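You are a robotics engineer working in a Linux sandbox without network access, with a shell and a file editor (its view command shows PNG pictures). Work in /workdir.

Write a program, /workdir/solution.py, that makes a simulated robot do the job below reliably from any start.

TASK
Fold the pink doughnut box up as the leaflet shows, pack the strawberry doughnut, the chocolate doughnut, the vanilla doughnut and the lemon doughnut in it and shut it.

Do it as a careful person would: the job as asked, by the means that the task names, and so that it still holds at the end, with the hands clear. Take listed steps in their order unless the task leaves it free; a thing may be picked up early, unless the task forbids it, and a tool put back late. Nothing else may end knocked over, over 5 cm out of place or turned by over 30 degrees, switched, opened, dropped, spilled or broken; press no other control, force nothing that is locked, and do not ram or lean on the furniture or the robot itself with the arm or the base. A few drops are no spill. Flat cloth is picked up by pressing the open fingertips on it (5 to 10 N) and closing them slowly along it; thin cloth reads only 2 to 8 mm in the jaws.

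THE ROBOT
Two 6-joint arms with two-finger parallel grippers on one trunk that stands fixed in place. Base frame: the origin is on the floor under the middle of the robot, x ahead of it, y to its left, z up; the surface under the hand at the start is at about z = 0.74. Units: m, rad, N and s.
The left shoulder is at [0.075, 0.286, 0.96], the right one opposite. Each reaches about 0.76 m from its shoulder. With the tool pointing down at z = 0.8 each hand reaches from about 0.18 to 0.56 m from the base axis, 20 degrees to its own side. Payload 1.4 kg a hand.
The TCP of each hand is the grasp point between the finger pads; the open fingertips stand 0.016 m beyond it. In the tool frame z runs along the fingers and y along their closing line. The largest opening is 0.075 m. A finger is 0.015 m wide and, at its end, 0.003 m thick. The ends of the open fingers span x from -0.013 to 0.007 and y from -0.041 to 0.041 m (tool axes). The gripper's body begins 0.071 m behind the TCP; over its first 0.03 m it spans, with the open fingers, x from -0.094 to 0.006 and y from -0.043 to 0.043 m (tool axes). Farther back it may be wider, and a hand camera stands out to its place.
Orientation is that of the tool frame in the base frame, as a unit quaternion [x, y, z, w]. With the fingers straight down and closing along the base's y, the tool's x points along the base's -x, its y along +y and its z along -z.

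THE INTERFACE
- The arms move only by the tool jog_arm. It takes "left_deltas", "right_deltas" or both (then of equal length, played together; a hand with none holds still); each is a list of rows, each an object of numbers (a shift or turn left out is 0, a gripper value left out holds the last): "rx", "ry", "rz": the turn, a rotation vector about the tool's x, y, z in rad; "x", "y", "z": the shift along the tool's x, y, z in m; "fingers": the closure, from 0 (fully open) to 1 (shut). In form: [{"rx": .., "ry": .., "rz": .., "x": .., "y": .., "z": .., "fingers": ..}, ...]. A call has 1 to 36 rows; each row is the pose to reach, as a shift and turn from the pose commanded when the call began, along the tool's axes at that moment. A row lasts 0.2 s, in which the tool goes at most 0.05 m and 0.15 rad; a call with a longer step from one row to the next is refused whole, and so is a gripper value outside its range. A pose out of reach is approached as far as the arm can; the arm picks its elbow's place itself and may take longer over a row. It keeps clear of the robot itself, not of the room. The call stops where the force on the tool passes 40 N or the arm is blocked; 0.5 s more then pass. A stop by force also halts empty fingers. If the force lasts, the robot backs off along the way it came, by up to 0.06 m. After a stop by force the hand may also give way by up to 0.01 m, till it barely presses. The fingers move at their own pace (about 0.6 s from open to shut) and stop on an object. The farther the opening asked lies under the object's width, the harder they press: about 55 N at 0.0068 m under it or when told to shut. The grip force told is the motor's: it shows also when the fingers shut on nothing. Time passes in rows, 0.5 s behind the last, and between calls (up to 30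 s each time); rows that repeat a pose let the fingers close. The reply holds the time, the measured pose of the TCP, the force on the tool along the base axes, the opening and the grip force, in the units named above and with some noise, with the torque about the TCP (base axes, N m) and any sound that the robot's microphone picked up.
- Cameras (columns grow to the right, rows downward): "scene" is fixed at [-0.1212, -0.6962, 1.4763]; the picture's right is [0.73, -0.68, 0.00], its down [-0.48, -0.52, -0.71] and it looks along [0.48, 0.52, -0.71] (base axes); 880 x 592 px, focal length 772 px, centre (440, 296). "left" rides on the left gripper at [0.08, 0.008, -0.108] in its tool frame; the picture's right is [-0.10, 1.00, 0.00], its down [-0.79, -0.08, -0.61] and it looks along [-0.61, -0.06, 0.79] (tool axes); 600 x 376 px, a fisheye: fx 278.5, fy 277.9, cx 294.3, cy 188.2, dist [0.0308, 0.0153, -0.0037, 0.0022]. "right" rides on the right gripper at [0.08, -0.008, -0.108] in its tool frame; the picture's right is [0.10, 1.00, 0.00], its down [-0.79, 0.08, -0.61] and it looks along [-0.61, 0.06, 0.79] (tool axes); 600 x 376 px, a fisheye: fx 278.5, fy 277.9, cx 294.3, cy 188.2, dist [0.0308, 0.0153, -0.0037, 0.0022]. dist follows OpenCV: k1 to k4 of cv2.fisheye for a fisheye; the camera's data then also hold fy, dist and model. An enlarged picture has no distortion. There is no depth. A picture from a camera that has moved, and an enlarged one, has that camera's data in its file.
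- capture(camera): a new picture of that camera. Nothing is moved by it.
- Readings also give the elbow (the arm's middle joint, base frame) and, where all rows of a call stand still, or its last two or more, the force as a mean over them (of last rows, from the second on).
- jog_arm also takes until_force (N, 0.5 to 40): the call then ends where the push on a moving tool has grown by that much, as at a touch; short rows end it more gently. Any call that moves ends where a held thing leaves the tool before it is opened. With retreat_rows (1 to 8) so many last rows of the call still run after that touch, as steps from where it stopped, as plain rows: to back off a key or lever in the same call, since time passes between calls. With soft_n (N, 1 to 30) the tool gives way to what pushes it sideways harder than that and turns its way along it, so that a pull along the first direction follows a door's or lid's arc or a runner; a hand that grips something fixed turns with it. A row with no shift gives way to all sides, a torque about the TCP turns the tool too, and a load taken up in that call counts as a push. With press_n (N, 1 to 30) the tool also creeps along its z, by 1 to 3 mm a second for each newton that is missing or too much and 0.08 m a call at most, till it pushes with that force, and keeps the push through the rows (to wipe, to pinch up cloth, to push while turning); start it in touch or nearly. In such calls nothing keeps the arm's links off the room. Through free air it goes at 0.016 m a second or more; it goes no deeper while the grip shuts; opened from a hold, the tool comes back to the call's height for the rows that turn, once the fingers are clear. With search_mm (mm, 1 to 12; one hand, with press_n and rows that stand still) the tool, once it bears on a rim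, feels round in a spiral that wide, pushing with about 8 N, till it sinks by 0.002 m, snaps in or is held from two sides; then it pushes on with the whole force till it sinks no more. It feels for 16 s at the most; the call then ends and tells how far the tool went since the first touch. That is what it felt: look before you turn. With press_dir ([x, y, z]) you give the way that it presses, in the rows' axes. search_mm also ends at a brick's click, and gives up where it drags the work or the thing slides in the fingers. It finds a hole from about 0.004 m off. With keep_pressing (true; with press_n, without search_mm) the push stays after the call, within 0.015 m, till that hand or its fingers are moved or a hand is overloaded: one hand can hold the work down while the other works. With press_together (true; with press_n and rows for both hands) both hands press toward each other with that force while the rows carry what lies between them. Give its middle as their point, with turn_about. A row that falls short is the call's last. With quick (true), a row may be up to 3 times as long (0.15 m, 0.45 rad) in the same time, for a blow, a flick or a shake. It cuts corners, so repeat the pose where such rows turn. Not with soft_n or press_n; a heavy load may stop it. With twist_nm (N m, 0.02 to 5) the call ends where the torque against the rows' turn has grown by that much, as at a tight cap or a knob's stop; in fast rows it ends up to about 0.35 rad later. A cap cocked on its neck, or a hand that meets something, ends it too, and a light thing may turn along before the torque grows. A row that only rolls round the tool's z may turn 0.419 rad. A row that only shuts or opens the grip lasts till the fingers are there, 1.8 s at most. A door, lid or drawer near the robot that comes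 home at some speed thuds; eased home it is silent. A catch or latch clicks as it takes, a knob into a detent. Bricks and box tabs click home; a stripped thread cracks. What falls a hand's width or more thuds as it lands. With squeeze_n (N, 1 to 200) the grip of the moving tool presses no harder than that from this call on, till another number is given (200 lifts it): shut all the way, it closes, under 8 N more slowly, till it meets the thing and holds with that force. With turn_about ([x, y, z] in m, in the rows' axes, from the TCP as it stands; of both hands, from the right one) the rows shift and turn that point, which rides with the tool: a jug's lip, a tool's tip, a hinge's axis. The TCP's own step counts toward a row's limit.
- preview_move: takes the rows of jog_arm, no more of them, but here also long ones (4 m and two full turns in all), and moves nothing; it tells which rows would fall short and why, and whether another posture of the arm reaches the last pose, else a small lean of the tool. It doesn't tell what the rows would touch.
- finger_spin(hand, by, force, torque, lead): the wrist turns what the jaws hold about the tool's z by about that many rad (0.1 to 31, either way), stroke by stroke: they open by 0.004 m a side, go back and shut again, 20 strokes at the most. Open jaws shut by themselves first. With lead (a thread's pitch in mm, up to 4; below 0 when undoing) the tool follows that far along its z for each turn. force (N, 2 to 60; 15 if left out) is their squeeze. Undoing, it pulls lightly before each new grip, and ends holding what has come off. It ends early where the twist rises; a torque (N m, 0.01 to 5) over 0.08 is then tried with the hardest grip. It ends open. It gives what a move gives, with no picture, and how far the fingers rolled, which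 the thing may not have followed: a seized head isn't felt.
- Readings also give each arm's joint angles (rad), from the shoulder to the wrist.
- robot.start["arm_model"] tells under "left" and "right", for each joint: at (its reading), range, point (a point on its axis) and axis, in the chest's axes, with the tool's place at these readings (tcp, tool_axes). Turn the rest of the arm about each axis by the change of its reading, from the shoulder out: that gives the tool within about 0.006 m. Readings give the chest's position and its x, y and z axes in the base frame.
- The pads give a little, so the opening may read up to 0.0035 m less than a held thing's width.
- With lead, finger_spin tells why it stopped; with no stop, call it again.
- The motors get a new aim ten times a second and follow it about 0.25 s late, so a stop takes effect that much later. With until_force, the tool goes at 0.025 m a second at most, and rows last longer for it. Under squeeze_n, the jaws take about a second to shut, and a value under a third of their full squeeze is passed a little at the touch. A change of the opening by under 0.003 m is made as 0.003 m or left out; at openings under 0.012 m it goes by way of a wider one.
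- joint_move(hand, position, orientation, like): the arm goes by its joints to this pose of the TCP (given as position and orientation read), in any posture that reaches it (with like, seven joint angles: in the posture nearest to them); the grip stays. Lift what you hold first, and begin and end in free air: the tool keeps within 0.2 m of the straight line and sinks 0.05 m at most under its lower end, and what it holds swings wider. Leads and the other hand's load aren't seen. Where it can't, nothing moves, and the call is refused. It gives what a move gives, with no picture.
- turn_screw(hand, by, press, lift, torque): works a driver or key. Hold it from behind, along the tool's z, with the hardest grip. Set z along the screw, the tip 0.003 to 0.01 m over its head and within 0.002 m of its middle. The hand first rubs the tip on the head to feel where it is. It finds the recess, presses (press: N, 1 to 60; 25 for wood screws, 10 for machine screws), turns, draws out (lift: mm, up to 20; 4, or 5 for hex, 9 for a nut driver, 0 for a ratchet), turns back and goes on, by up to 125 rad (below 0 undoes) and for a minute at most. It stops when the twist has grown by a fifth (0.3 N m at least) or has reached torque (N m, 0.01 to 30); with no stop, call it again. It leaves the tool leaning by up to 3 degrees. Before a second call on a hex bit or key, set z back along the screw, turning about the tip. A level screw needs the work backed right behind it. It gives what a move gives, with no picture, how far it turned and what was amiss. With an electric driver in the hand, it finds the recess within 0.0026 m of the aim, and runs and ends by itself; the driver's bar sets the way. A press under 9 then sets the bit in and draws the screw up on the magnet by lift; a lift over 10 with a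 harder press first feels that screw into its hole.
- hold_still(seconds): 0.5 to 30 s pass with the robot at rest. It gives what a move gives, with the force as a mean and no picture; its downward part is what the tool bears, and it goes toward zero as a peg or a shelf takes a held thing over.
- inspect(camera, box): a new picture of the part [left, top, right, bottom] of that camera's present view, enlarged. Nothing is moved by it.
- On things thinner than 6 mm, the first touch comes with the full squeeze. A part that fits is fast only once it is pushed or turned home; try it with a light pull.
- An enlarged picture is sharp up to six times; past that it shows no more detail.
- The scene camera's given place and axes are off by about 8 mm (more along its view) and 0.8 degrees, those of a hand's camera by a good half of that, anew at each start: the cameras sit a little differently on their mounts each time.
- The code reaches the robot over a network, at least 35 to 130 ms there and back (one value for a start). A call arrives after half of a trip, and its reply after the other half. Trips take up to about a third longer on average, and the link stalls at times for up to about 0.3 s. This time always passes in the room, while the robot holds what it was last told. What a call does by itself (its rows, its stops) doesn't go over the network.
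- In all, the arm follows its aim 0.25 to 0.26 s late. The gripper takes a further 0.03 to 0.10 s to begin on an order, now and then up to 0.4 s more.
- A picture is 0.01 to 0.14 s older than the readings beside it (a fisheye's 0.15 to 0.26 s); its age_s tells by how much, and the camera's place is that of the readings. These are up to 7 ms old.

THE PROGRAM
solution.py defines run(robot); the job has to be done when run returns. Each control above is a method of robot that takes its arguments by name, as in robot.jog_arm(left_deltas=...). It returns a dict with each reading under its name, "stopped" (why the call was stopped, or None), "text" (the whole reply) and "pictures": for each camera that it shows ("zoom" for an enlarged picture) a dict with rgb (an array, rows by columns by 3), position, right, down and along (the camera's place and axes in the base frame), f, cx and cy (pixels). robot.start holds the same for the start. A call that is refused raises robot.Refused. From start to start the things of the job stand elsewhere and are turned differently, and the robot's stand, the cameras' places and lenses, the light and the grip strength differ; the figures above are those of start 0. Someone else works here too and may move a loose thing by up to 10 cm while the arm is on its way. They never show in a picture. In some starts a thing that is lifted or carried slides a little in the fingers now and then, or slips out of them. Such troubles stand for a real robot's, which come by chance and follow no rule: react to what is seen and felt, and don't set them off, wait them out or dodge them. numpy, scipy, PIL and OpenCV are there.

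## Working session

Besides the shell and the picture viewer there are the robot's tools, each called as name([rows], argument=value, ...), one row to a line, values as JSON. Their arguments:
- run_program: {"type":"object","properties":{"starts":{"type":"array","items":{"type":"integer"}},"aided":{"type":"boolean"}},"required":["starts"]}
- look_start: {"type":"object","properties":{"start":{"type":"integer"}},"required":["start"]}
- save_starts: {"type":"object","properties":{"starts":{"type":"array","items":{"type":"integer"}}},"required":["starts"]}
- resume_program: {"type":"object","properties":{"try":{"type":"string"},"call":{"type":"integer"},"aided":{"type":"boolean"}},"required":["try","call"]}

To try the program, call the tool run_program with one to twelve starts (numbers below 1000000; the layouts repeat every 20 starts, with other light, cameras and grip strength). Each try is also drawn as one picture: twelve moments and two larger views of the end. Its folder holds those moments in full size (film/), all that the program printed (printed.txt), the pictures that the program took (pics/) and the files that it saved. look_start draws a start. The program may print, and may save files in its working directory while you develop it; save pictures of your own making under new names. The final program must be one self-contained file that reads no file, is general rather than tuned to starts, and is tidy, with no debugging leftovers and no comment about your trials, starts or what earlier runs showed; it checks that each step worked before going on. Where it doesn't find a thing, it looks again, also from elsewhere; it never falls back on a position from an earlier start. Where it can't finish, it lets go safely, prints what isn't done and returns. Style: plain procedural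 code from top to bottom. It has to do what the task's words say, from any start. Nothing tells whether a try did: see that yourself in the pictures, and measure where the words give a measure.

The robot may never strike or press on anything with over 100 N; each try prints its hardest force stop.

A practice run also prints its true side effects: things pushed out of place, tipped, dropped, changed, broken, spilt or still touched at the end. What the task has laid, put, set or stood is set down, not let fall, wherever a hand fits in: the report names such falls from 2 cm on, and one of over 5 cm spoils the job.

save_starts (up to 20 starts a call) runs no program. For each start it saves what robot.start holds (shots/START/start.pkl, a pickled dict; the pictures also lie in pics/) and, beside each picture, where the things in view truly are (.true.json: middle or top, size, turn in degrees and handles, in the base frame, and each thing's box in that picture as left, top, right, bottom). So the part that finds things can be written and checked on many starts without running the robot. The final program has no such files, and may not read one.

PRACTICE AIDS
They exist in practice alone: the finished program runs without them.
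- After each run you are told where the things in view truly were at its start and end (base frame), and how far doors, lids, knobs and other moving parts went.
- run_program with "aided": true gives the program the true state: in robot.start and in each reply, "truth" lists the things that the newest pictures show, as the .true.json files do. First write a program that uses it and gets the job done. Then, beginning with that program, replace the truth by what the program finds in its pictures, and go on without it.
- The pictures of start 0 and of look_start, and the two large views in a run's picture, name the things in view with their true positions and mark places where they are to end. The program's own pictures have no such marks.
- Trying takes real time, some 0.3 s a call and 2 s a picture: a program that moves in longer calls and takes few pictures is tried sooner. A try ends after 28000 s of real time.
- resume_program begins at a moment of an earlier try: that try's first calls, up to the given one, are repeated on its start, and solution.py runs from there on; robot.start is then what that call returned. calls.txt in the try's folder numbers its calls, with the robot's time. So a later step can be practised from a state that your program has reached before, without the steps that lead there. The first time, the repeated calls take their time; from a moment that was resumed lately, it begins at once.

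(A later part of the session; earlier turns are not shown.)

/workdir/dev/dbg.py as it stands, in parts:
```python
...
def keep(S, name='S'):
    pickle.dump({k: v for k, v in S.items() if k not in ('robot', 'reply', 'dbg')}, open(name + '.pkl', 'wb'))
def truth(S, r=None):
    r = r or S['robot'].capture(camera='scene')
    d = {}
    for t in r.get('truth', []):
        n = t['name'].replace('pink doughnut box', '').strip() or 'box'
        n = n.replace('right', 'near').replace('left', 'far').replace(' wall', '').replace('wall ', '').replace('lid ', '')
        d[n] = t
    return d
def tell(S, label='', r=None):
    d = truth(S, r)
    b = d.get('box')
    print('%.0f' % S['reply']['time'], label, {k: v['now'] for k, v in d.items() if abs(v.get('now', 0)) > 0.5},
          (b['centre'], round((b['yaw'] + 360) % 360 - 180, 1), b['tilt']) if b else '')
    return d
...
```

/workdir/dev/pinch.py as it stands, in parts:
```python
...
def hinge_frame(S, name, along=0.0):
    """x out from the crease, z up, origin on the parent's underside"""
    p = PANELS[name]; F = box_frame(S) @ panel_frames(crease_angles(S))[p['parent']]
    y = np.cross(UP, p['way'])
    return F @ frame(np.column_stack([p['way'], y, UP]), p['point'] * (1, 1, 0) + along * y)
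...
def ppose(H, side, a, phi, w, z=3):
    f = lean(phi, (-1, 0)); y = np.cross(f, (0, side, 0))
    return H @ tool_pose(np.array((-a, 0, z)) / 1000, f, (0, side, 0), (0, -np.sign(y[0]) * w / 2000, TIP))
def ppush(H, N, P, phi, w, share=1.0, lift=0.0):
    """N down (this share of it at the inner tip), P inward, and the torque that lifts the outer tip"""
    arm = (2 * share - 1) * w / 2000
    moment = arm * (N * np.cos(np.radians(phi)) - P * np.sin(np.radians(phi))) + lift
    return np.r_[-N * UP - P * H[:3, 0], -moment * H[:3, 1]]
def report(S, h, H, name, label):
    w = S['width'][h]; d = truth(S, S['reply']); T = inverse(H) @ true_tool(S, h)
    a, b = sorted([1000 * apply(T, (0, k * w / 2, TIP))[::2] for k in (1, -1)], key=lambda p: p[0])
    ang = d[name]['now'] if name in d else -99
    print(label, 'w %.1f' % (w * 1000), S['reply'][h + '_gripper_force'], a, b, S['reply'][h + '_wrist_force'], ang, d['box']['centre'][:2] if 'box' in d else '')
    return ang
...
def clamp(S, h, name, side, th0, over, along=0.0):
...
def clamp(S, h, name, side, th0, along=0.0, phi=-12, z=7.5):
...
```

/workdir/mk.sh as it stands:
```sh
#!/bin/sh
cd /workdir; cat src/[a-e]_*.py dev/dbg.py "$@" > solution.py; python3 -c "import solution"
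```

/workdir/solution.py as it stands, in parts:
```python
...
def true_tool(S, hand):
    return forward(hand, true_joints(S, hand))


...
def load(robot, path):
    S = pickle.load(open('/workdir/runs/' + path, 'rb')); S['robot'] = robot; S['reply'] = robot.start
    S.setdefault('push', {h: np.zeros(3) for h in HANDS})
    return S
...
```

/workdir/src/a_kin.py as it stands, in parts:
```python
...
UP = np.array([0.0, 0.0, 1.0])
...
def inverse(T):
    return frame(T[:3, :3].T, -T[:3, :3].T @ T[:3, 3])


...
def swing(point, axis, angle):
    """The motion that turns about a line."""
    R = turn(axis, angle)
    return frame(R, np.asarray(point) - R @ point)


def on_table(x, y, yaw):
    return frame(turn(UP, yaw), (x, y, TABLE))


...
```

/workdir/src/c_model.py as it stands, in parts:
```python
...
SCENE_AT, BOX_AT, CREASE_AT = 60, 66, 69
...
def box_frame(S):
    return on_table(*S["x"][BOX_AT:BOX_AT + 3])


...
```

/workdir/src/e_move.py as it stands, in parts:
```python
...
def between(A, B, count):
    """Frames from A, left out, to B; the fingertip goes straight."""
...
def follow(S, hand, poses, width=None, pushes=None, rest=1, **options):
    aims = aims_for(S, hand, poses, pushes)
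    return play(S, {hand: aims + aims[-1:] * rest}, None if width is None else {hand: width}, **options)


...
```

resume_program(try="024_start2", call=79, aided=true)

```text
start 2: the program ran to its end; ended at 439 s after 36 calls; force stops 0; side effects: none; picture: runs/025_start2/film.png
truly, at the start (base frame, m): pink doughnut box middle [0.439, -0.141, 0.741], turned 176.0 degrees; strawberry doughnut middle [0.399, 0.247, 0.755], turned 175.0 degrees; pink doughnut box inside top [0.439, -0.143, 0.743], turned 176.0 degrees; chocolate doughnut middle [0.392, 0.162, 0.755], turned -114.0 degrees; vanilla doughnut middle [0.484, 0.241, 0.754], turned -44.0 degrees; lemon doughnut middle [0.477, 0.156, 0.755], turned 25.0 degrees; pink doughnut box right side middle [0.324, -0.133, 0.741], turned to 0.0 degrees (shut 90.0, open 0.0); doughnut tray middle [0.438, 0.201, 0.745], turned -94.0 degrees; pink doughnut box right front ear middle [0.333, -0.01, 0.741], turned to -0.0 degrees (shut 90.0, open 0.0); pink doughnut box right back ear middle [0.315, -0.252, 0.741], turned to 0.0 degrees (shut 90.0, open 0.0); pink doughnut box inner wall middle [0.452, 0.034, 0.741], turned to 0.0 degrees (shut 90.0, open 0.0); pink doughnut box front wall middle [0.448, -0.021, 0.741], turned to -0.0 degrees (shut 90.0, open 0.0); pink doughnut box wall top middle [0.45, 0.007, 0.741], turned to 0.0 degrees (shut 90.0, open 0.0); pink doughnut box back wall middle [0.43, -0.261, 0.741], turned to 0.0 degrees (shut 90.0, open 0.0); pink doughnut box left side middle [0.555, -0.149, 0.741], turned to 0.0 degrees (shut 90.0, open 0.0); pink doughnut box right lid wing middle [0.316, -0.372, 0.741], turned to 0.0 degrees (shut 90.0, open 0.0)
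truly, at the end (base frame, m): pink doughnut box middle [0.45, -0.169, 0.742], turned 174.0 degrees; strawberry doughnut middle [0.399, 0.247, 0.755], turned 175.0 degrees; pink doughnut box inside top [0.449, -0.171, 0.743], turned 174.0 degrees; chocolate doughnut middle [0.392, 0.162, 0.755], turned -114.0 degrees; vanilla doughnut middle [0.484, 0.241, 0.754], turned -44.0 degrees; lemon doughnut middle [0.477, 0.156, 0.755], turned 25.0 degrees; pink doughnut box right side middle [0.347, -0.158, 0.763], turned to 61.7 degrees (shut 90.0, open 0.0); pink doughnut box right front ear middle [0.36, -0.036, 0.763], turned to 0.1 degrees (shut 90.0, open 0.0); pink doughnut box right back ear middle [0.335, -0.278, 0.763], turned to -0.1 degrees (shut 90.0, open 0.0); pink doughnut box front wall middle [0.462, -0.049, 0.742], turned to 0.0 degrees (shut 90.0, open 0.0); pink doughnut box wall top middle [0.465, -0.021, 0.742], turned to -0.0 degrees (shut 90.0, open 0.0); pink doughnut box back wall middle [0.437, -0.289, 0.741], turned to -0.0 degrees (shut 90.0, open 0.0); pink doughnut box inner wall middle [0.468, 0.005, 0.742], turned to 0.0 degrees (shut 90.0, open 0.0); pink doughnut box left side middle [0.565, -0.181, 0.742], turned to 0.8 degrees (shut 90.0, open 0.0); pink doughnut box left front ear middle [0.577, -0.059, 0.742], turned to -0.0 degrees (shut 90.0, open 0.0); pink doughnut box right lid wing middle [0.319, -0.396, 0.742], turned to 0.0 degrees (shut 90.0, open 0.0)
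truly, parts that move: pink doughnut box right side turns from 90 (shut) to 0 (open) degrees: 0 at the start, 0 to 107.6 on the way, 61.7 at the end; pink doughnut box right front ear turns from 90 (shut) to 0 (open) degrees: -0 at the start, -0 to 0.2 on the way, 0.1 at the end; pink doughnut box right back ear turns from 90 (shut) to 0 (open) degrees: 0 at the start, -0.1 to 0 on the way, -0.1 at the end; pink doughnut box inner wall turns from 90 (shut) to 0 (open) degrees: 0 at the start, 0 to 0 on the way, 0 at the end; pink doughnut box front wall turns from 90 (shut) to 0 (open) degrees: -0 at the start, -0 to 1.2 on the way, 0 at the end; pink doughnut box wall top turns from 90 (shut) to 0 (open) degrees: 0 at the start, 0 to 0 on the way, -0 at the end; pink doughnut box back wall turns from 90 (shut) to 0 (open) degrees: 0 at the start, -0.1 to 1.8 on the way, -0 at the end; pink doughnut box left side turns from 90 (shut) to 0 (open) degrees: 0 at the start, 0 to 7.5 on the way, 0.8 at the end
sync [ -45.    37.  -125.5  116.4   52.8   36.9] 0.9000000000000057 None
   lag [ 1.6 -1.5  1.2 -2.  -1.9 -1. ]
dither [ 3.7  0.   0.4 -0.8  1.8 -2. ]
turn 14 w 2.7 23.4 [-1.7  3.2] [1.  3.8] [-4.5, -0.9, 3.4] 100.1 [0.45, -0.151]
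free w 46.2 0.0 [-3.7  5.1] [42.4  2.4] [3.4, 2.1, -1.6] 61.7 [0.448, -0.152]
turn 14 w 2.3 50.9 [-9.6  5.6] [-7.4  6. ] [-4.2, 0.4, 3.7] 98.0 [0.458, -0.155]
free w 46.2 0.0 [-2.6  5.6] [43.5  2.9] [3.9, 1.5, -1.5] 61.7 [0.447, -0.156]
turn 14 w 2.3 44.9 [-6.   3.8] [-3.8  4.3] [-4.7, -1.4, 4.1] 99.8 [0.454, -0.16]
free w 46.2 0.1 [-4.2  6.1] [41.9  3.5] [3.8, 1.3, -1.3] 61.7 [0.449, -0.161]
turn 14 w 2.4 48.1 [-8.6  5.5] [-6.2  6. ] [-3.7, -0.8, 5.4] 97.9 [0.456, -0.164]
free w 45.9 0.0 [-2.8  4.5] [43.1  2. ] [2.6, 1.5, -0.6] 61.7 [0.446, -0.164]
turn 14 w 2.4 44.6 [-8.2  5.3] [-5.9  5.7] [-4.8, -0.3, 3.9] 98.6 [0.455, -0.167]
free w 45.8 0.0 [-4.7  5.9] [41.1  3.5] [2.5, 0.9, -1.5] 61.7 [0.45, -0.169]
```

```bash
cd /workdir
python3 - <<'E'
import sys; sys.path.insert(0,'/workdir')
from solution import *
np.set_printoptions(precision=2)
for run in ('024','025'):
  L=pickle.load(open('/workdir/runs/%s_start2/log.pkl'%run,'rb'))
  for l in L:
    S=dict(l); h='right'; d={t['name']:t for t in l['reply'].get('truth',[])}
    a=[t.get('now') for n,t in d.items() if n.endswith('right side')]
    T=true_tool(S,h); z=T[:3,2]
    b=d.get('pink doughnut box',{})
    print('%.0f'%l['reply']['time'],a,'tilt x %.1f y %.1f'%(np.degrees(-z[0]),np.degrees(-z[1])),l['reply']['right_wrist_force'],l['reply']['right_torque'],l['reply']['right_gripper_force'],b.get('tilt'),b.get('centre'))
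E
```

```text
91 [35.3] tilt x 0.3 y 0.2 [2.8, 1.5, -0.2] [0.01, 0.04, 0.0] 0.1 0 [0.445, -0.141, 0.742]
93 [35.3] tilt x -3.1 y 0.3 [0.6, 0.1, 1.6] [-0.02, 0.07, 0.06] 0.0 0 [0.445, -0.141, 0.742]
95 [35.3] tilt x -2.7 y 0.5 [-1.3, 0.4, 7.3] [-0.05, -0.19, 0.0] 0.1 0 [0.445, -0.141, 0.741]
96 [35.4] tilt x -12.9 y 1.0 [3.2, 0.9, 4.4] [0.01, 0.09, 0.07] 0.0 0 [0.444, -0.141, 0.742]
98 [36.7] tilt x -11.2 y 1.0 [-4.1, -0.4, 12.9] [-0.1, -0.36, -0.04] 5.3 0 [0.443, -0.141, 0.741]
99 [65.0] tilt x -9.3 y 0.6 [0.0, 1.2, 1.9] [0.05, -0.12, 0.11] 4.3 0 [0.445, -0.141, 0.741]
100 [87.4] tilt x -1.3 y 0.1 [-2.6, -1.5, 2.1] [-0.08, -0.23, -0.08] 41.7 0 [0.449, -0.145, 0.742]
102 [107.6] tilt x 19.1 y -1.6 [-5.1, -1.3, 2.6] [-0.11, -0.52, -0.09] 41.2 0 [0.448, -0.144, 0.742]
104 [90.1] tilt x 0.8 y -0.1 [3.1, 2.1, -1.1] [-0.02, 0.02, 0.04] 41.1 0 [0.441, -0.144, 0.742]
106 [56.0] tilt x -3.0 y 0.2 [2.8, 2.7, -1.7] [0.02, 0.06, 0.04] 0.2 0 [0.45, -0.147, 0.742]
108 [86.8] tilt x -2.5 y 0.5 [-3.3, -2.4, 2.0] [0.2, -0.16, -0.09] 50.6 0 [0.441, -0.145, 0.742]
110 [100.1] tilt x 15.9 y -0.8 [-4.4, -0.9, 5.5] [-0.27, -1.09, -0.1] 51.6 3 [0.462, -0.146, 0.746]
138 [90.4] tilt x 1.0 y 0.2 [3.6, 1.7, -0.2] [-0.04, -0.04, 0.05] 51.2 0 [0.442, -0.146, 0.742]
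140 [60.7] tilt x -3.1 y 0.3 [2.8, 1.0, -0.7] [0.04, 0.07, 0.05] 0.1 0 [0.444, -0.147, 0.742]
168 [87.8] tilt x -1.7 y 0.1 [-3.5, -0.6, 2.4] [0.07, -0.09, -0.04] 36.0 0 [0.437, -0.147, 0.742]
170 [107.5] tilt x 28.9 y -2.0 [-4.7, -0.4, 13.4] [-0.23, -2.5, -0.24] 41.4 8 [0.474, -0.146, 0.753]
173 [85.6] tilt x -4.1 y 0.7 [2.3, 1.3, 0.4] [-0.1, 0.01, 0.03] 36.3 0 [0.44, -0.149, 0.741]
176 [61.7] tilt x -8.7 y -0.5 [2.9, -0.1, -0.2] [0.0, 0.04, 0.02] 0.1 0 [0.448, -0.151, 0.742]
178 [61.7] tilt x -12.6 y -1.3 [-0.5, -1.0, -1.9] [0.06, 0.02, 0.06] 0.1 0 [0.448, -0.151, 0.742]
178 [61.7] tilt x -12.3 y -1.1 [-0.1, 0.7, 0.6] [0.0, 0.02, 0.0] 0.0 0 [0.448, -0.151, 0.742]
180 [61.7] tilt x -13.4 y -4.4 [0.3, 0.1, -1.4] [-0.01, -0.08, -0.04] 0.1 0 [0.448, -0.151, 0.742]
181 [61.7] tilt x -12.3 y -2.5 [0.1, 0.9, 1.9] [0.01, 0.03, 0.04] 0.0 0 [0.448, -0.151, 0.742]
183 [61.7] tilt x -0.1 y -0.0 [-3.3, -1.5, 0.0] [0.0, -0.04, -0.06] 0.1 0 [0.448, -0.151, 0.742]
185 [61.7] tilt x -3.1 y 0.2 [0.4, -0.1, 2.0] [0.01, 0.04, 0.04] 0.0 0 [0.448, -0.151, 0.742]
187 [61.7] tilt x -2.9 y 0.6 [-0.5, -1.3, 5.4] [0.02, -0.05, 0.02] 0.0 0 [0.448, -0.151, 0.741]
189 [86.8] tilt x -2.5 y -0.0 [-4.4, -1.3, 3.2] [-0.12, -0.13, -0.03] 22.1 0 [0.444, -0.149, 0.741]
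190 [100.1] tilt x 13.3 y -0.9 [-4.5, -0.9, 3.4] [-0.19, -0.53, -0.08] 23.4 0 [0.45, -0.151, 0.742]
192 [90.1] tilt x 1.0 y 0.3 [3.3, 1.3, 0.6] [-0.01, -0.05, 0.07] 22.2 0 [0.445, -0.151, 0.741]
194 [61.7] tilt x -3.3 y 0.3 [3.4, 2.1, -1.6] [-0.01, 0.06, 0.03] 0.0 0 [0.448, -0.152, 0.742]
196 [88.1] tilt x -1.6 y -0.0 [-3.4, 0.4, 3.4] [-0.14, -0.19, -0.03] 49.1 0 [0.442, -0.152, 0.741]
198 [98.0] tilt x 11.4 y -0.5 [-4.2, 0.4, 3.7] [-0.27, -0.76, -0.13] 50.9 1 [0.458, -0.155, 0.743]
199 [90.2] tilt x 0.8 y 0.5 [3.0, 1.2, 1.5] [0.02, 0.0, 0.09] 48.9 0 [0.444, -0.155, 0.741]
202 [61.7] tilt x -3.3 y 0.6 [3.9, 1.5, -1.5] [0.0, 0.05, 0.01] 0.0 0 [0.447, -0.156, 0.742]
204 [88.5] tilt x -1.4 y -0.7 [-3.9, 0.8, 4.0] [0.01, -0.23, -0.01] 43.5 0 [0.439, -0.155, 0.741]
205 [99.8] tilt x 12.4 y -0.9 [-4.7, -1.4, 4.1] [-0.22, -0.64, -0.1] 44.9 0 [0.454, -0.16, 0.742]
238 [90.3] tilt x 0.9 y 0.4 [3.1, 0.7, 1.2] [0.14, -0.02, 0.18] 43.5 0 [0.444, -0.16, 0.741]
240 [61.7] tilt x -3.2 y 0.3 [3.8, 1.3, -1.3] [-0.01, 0.07, 0.04] 0.1 0 [0.449, -0.161, 0.742]
242 [87.6] tilt x -2.0 y 0.1 [-3.8, -0.4, 2.4] [0.06, -0.16, 0.02] 48.1 0 [0.441, -0.161, 0.741]
244 [97.9] tilt x 11.4 y -0.5 [-3.7, -0.8, 5.4] [-0.41, -0.72, -0.08] 48.1 1 [0.456, -0.164, 0.743]
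306 [90.6] tilt x 1.2 y 0.4 [2.7, 1.2, 1.4] [0.11, -0.05, 0.12] 47.6 0 [0.444, -0.163, 0.742]
309 [61.7] tilt x -3.1 y 0.5 [2.6, 1.5, -0.6] [0.0, 0.09, 0.05] 0.0 0 [0.446, -0.164, 0.742]
311 [88.3] tilt x -1.4 y -0.1 [-4.5, -1.2, 4.3] [0.06, -0.16, -0.02] 43.7 0 [0.438, -0.164, 0.741]
312 [98.6] tilt x 11.8 y -0.6 [-4.8, -0.3, 3.9] [-0.29, -0.72, -0.14] 44.6 1 [0.455, -0.167, 0.743]
437 [90.3] tilt x 0.8 y 0.2 [3.1, 0.8, 1.1] [0.09, -0.03, 0.1] 43.9 0 [0.444, -0.167, 0.742]
439 [61.7] tilt x -3.0 y 0.3 [2.5, 0.9, -1.5] [0.04, 0.06, 0.04] 0.0 0 [0.45, -0.169, 0.742]
```

View /workdir/runs/024_start2/film.png

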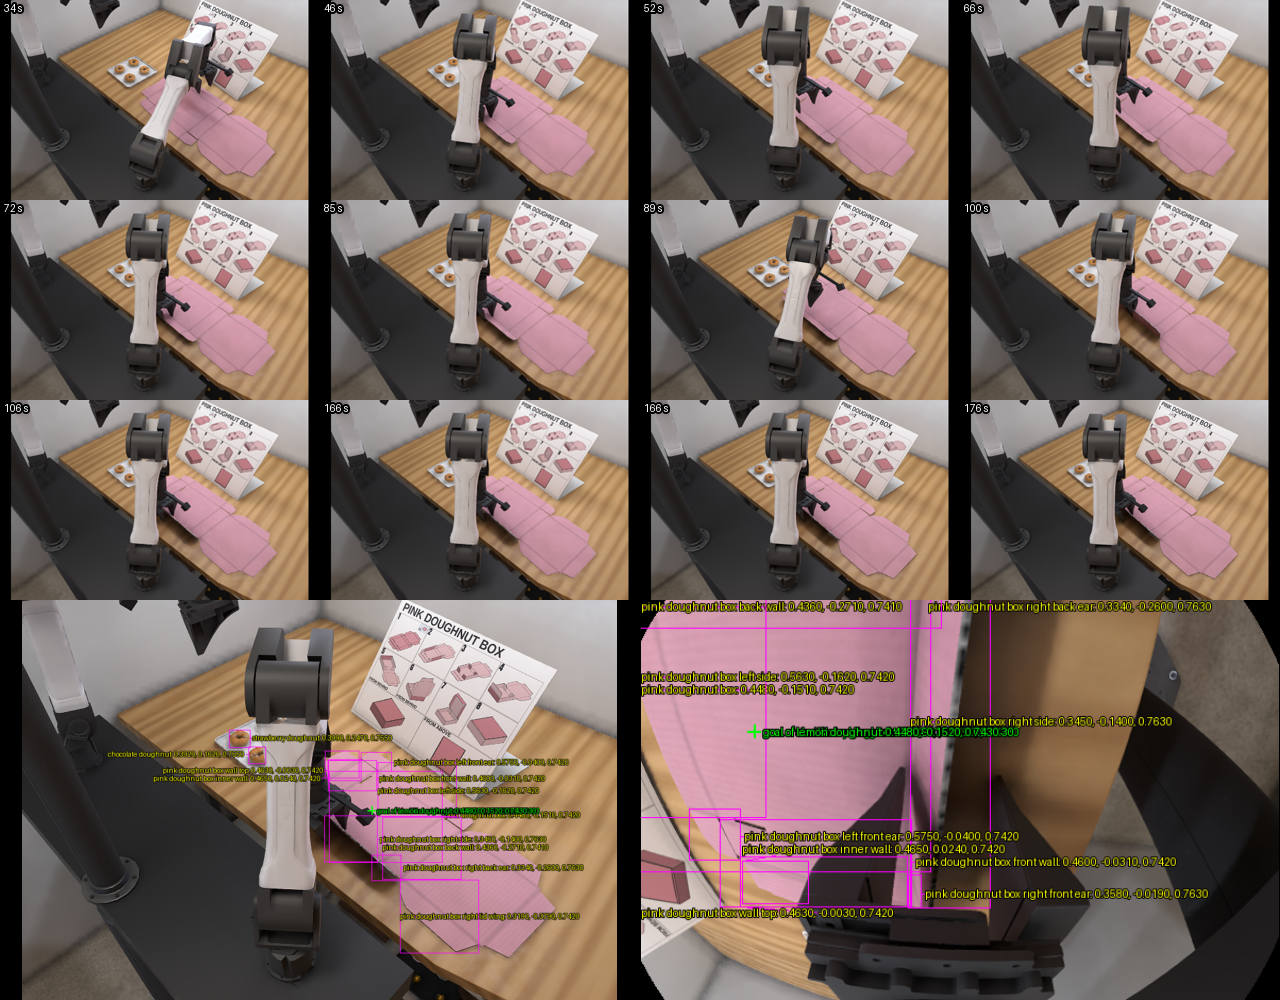

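```bash
cd /workdir; tail -1 runs/025_start2/calls.txt; cat > dev/exp16.py <<'E'
def run(robot):
    S = load(robot, '025_start2/S.pkl'); h = 'right'; name = 'near side'; side = 1
    t = truth(S)['box']; S['x'][BOX_AT:BOX_AT + 3] = (*t['centre'][:2], np.radians((t['yaw'] + 360) % 360 - 180)); H = hinge_frame(S, name)
    def go(a, b, lift):
        T = ppose(H, side, 1.5, 0, 3, 13)
        turned = lambda d: H @ swing((0, 0, 0.0015), (0, -1, 0), np.radians(d)) @ inverse(H) @ T
        ds = np.linspace(a, b, 5)[1:]
        follow(S, h, [turned(d) for d in ds], pushes=[ppush(H, 3, 0, 0, 0, lift=lift)] * 4)
        if b: report(S, h, H, name, 'turn %d' % b); print('    ', S['reply']['right_torque'], truth(S, S['reply'])['box']['tilt'])
    def free():
        follow(S, h, [ppose(H, side, 3, -3, w, 13) for w in (12, 22, 32, 42, 46)], np.array([12, 22, 32, 42, 46]) / 1000, rest=3); report(S, h, H, name, 'free')
    def again():
        ws = np.array([40, 32, 24, 16, 8, 1])
        follow(S, h, [ppose(H, side, 1.5, -3, max(w, 3), 13) for w in ws], ws / 1000, pushes=[ppush(H, 0, 0, 0, w) for w in ws]); report(S, h, H, name, 'again')
    again()
    B = box_frame(S); goal = on_table(0.34, -0.15, 0.0); T = true_tool(S, h)
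    follow(S, h, between(T, goal @ inverse(B) @ T, 10), pushes=[-2 * UP] * 10, rest=2); tell(S, 'dragged')
    t = truth(S)['box']; S['x'][BOX_AT:BOX_AT + 3] = (*t['centre'][:2], np.radians((t['yaw'] + 360) % 360 - 180)); H = hinge_frame(S, name)
    keep(S, 'S1')
    go(0, 20, .4); go(20, 32, .5); robot.hold_still(seconds=8); go(32, 0, 0); free(); again()
    go(0, 32, .5); go(32, 42, .55); go(42, 52, .6); robot.hold_still(seconds=8); go(52, 0, 0); free()
    keep(S)
E
./mk.sh dev/pinch.py dev/exp16.py
```

```text
115 438.9 s jog_arm
```

resume_program(try="025_start2", call=115, aided=true)

```text
start 2: the program ran to its end; ended at 481 s after 17 calls; force stops 0; side effects: none; picture: runs/026_start2/film.png
truly, at the start (base frame, m): pink doughnut box middle [0.439, -0.141, 0.741], turned 176.0 degrees; strawberry doughnut middle [0.399, 0.247, 0.755], turned 175.0 degrees; pink doughnut box inside top [0.439, -0.143, 0.743], turned 176.0 degrees; chocolate doughnut middle [0.392, 0.162, 0.755], turned -114.0 degrees; vanilla doughnut middle [0.484, 0.241, 0.754], turned -44.0 degrees; lemon doughnut middle [0.477, 0.156, 0.755], turned 25.0 degrees; pink doughnut box right side middle [0.324, -0.133, 0.741], turned to 0.0 degrees (shut 90.0, open 0.0); doughnut tray middle [0.438, 0.201, 0.745], turned -94.0 degrees; pink doughnut box right front ear middle [0.333, -0.01, 0.741], turned to -0.0 degrees (shut 90.0, open 0.0); pink doughnut box right back ear middle [0.315, -0.252, 0.741], turned to 0.0 degrees (shut 90.0, open 0.0); pink doughnut box inner wall middle [0.452, 0.034, 0.741], turned to 0.0 degrees (shut 90.0, open 0.0); pink doughnut box front wall middle [0.448, -0.021, 0.741], turned to -0.0 degrees (shut 90.0, open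 0.0); pink doughnut box wall top middle [0.45, 0.007, 0.741], turned to 0.0 degrees (shut 90.0, open 0.0); pink doughnut box back wall middle [0.43, -0.261, 0.741], turned to 0.0 degrees (shut 90.0, open 0.0); pink doughnut box left side middle [0.555, -0.149, 0.741], turned to 0.0 degrees (shut 90.0, open 0.0); pink doughnut box right lid wing middle [0.316, -0.372, 0.741], turned to 0.0 degrees (shut 90.0, open 0.0)
truly, at the end (base frame, m): pink doughnut box middle [0.334, -0.155, 0.742], turned -179.0 degrees; strawberry doughnut middle [0.399, 0.247, 0.755], turned 175.0 degrees; pink doughnut box inside top [0.334, -0.156, 0.743], turned -179.0 degrees; chocolate doughnut middle [0.392, 0.162, 0.755], turned -114.0 degrees; vanilla doughnut middle [0.484, 0.241, 0.754], turned -44.0 degrees; lemon doughnut middle [0.477, 0.156, 0.755], turned 25.0 degrees; pink doughnut box right side middle [0.24, -0.156, 0.766], turned to 83.8 degrees (shut 90.0, open 0.0); pink doughnut box right front ear middle [0.238, -0.033, 0.765], turned to -0.9 degrees (shut 90.0, open 0.0); pink doughnut box right back ear middle [0.241, -0.276, 0.765], turned to -1.0 degrees (shut 90.0, open 0.0); pink doughnut box front wall middle [0.332, -0.034, 0.742], turned to 0.3 degrees (shut 90.0, open 0.0); pink doughnut box back wall middle [0.335, -0.275, 0.742], turned to -0.2 degrees (shut 90.0, open 0.0); pink doughnut box wall top middle [0.332, -0.006, 0.742], turned to -0.0 degrees (shut 90.0, open 0.0); pink doughnut box inner wall middle [0.331, 0.02, 0.742], turned to 0.0 degrees (shut 90.0, open 0.0); pink doughnut box left side middle [0.449, -0.153, 0.742], turned to 0.5 degrees (shut 90.0, open 0.0); pink doughnut box right lid wing middle [0.231, -0.395, 0.742], turned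 to 0.0 degrees (shut 90.0, open 0.0); pink doughnut box left front ear middle [0.448, -0.031, 0.742], turned to 0.3 degrees (shut 90.0, open 0.0)
truly, parts that move: pink doughnut box right side turns from 90 (shut) to 0 (open) degrees: 0 at the start, 0 to 140.9 on the way, 83.8 at the end; pink doughnut box right front ear turns from 90 (shut) to 0 (open) degrees: -0 at the start, -10.3 to 0.2 on the way, -0.9 at the end; pink doughnut box right back ear turns from 90 (shut) to 0 (open) degrees: 0 at the start, -10.6 to 0 on the way, -1 at the end; pink doughnut box inner wall turns from 90 (shut) to 0 (open) degrees: 0 at the start, 0 to 0 on the way, 0 at the end; pink doughnut box front wall turns from 90 (shut) to 0 (open) degrees: -0 at the start, -0 to 0.7 on the way, 0.3 at the end; pink doughnut box wall top turns from 90 (shut) to 0 (open) degrees: 0 at the start, 0 to 0 on the way, -0 at the end; pink doughnut box back wall turns from 90 (shut) to 0 (open) degrees: 0 at the start, -0.2 to 0.1 on the way, -0.2 at the end; pink doughnut box left side turns from 90 (shut) to 0 (open) degrees: 0 at the start, 0 to 1.3 on the way, 0.5 at the end
again w 2.2 43.2 [-1.7 14.4] [ 0.5 14.3] [-4.2, -1.6, 1.9] 86.3 [0.449, -0.17]
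444 dragged {'near side': 84.2} ([0.344, -0.15, 0.742], 0.0, 0)
turn 20 w 2.2 43.5 [-4.  14.2] [-1.9 15. ] [-2.0, 0.1, 4.8] 108.8 [0.342, -0.151]
     [-0.36, -0.25, 0.05] 0
turn 32 w 2.2 43.6 [-4.9 12.9] [-3.  14.1] [-1.7, 0.5, 4.2] 121.3 [0.34, -0.153]
     [-0.29, -0.2, 0.14] 0
free w 45.9 0.1 [-2.9 11.2] [42.9  8.5] [2.7, 1.7, -1.3] 71.6 [0.337, -0.154]
again w 2.3 31.9 [ 1.8 13. ] [ 4.1 12.9] [-2.3, -1.5, 1.5] 87.1 [0.339, -0.152]
turn 32 w 2.3 31.9 [-3.8 11.1] [-1.9 12.4] [-2.4, 0.3, 3.5] 121.4 [0.34, -0.153]
     [-0.17, -0.16, 0.07] 0
turn 42 w 2.3 32.2 [-4.3 10. ] [-2.6 11.5] [-2.7, 0.8, 3.4] 131.8 [0.339, -0.154]
     [-0.16, -0.19, 0.09] 0
turn 52 w 2.6 34.0 [-5.1  9.1] [-3.5 11.2] [-4.1, -1.9, 4.8] 139.7 [0.339, -0.154]
     [0.03, -0.52, 0.04] 0
free w 46.0 0.1 [-2.7 11.9] [43.2  9.4] [1.8, 2.4, -0.3] 83.8 [0.334, -0.155]
```

```bash
cd /workdir
python3 - <<'E'
import json,glob,numpy as np
for n in range(20):
    d={}
    for f in glob.glob('/workdir/shots/%d/pics/*.true.json'%n):
        for t in json.load(open(f))['things']: d[t['name']]=t
    b=d['pink doughnut box']; t=d.get('doughnut tray'); 
    D=np.array([v['centre'] for k,v in d.items() if k.endswith(' doughnut')])
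    print(n,b['centre'][:2],(b['yaw']+360)%360-180,'tray',t and t['centre'][:2],t and (t['yaw']+45)%90-45,len(D),[ (k,v.get('centre')) for k,v in d.items() if 'doughnut' not in k])
E
```

```text
0 [0.413, -0.238] 4.0 tray [0.385, 0.089] 9.0 4 []
1 [0.357, -0.261] 3.0 tray [0.412, 0.093] 1.0 4 []
2 [0.439, -0.141] -4.0 tray [0.438, 0.201] -4.0 4 []
3 [0.372, -0.25] -4.0 tray [0.405, 0.097] 3.0 4 []
4 [0.387, -0.168] -13.0 tray [0.454, 0.162] -6.0 4 []
5 [0.382, -0.197] -22.0 tray [0.367, 0.143] 17.0 4 []
6 [0.446, -0.261] -1.0 tray [0.464, 0.108] -18.0 4 []
7 [0.421, -0.231] -6.0 tray [0.404, 0.09] 7.0 4 []
8 [0.226, -0.209] -10.0 tray [0.311, 0.103] -4.0 4 []
9 [0.283, -0.228] -2.0 tray [0.319, 0.098] 0.0 4 []
10 [0.305, -0.088] -21.0 tray [0.368, 0.273] -25.0 4 []
11 [0.304, -0.108] 14.0 tray [0.3, 0.195] 0.0 4 []
12 [0.474, -0.212] -3.0 tray [0.452, 0.163] -7.0 4 []
13 [0.266, -0.125] 11.0 tray [0.3, 0.245] 0.0 4 []
14 [0.433, -0.083] 22.0 tray [0.465, 0.242] 9.0 4 []
15 [0.303, -0.067] -20.0 tray [0.287, 0.248] -5.0 4 []
16 [0.403, -0.172] 9.0 tray [0.34, 0.192] 13.0 4 []
17 [0.467, -0.107] -18.0 tray [0.462, 0.21] -4.0 4 []
18 [0.374, -0.207] -3.0 tray [0.336, 0.148] 1.0 4 []
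19 [0.415, -0.319] 2.0 tray [0.418, 0.041] 14.0 4 []
```

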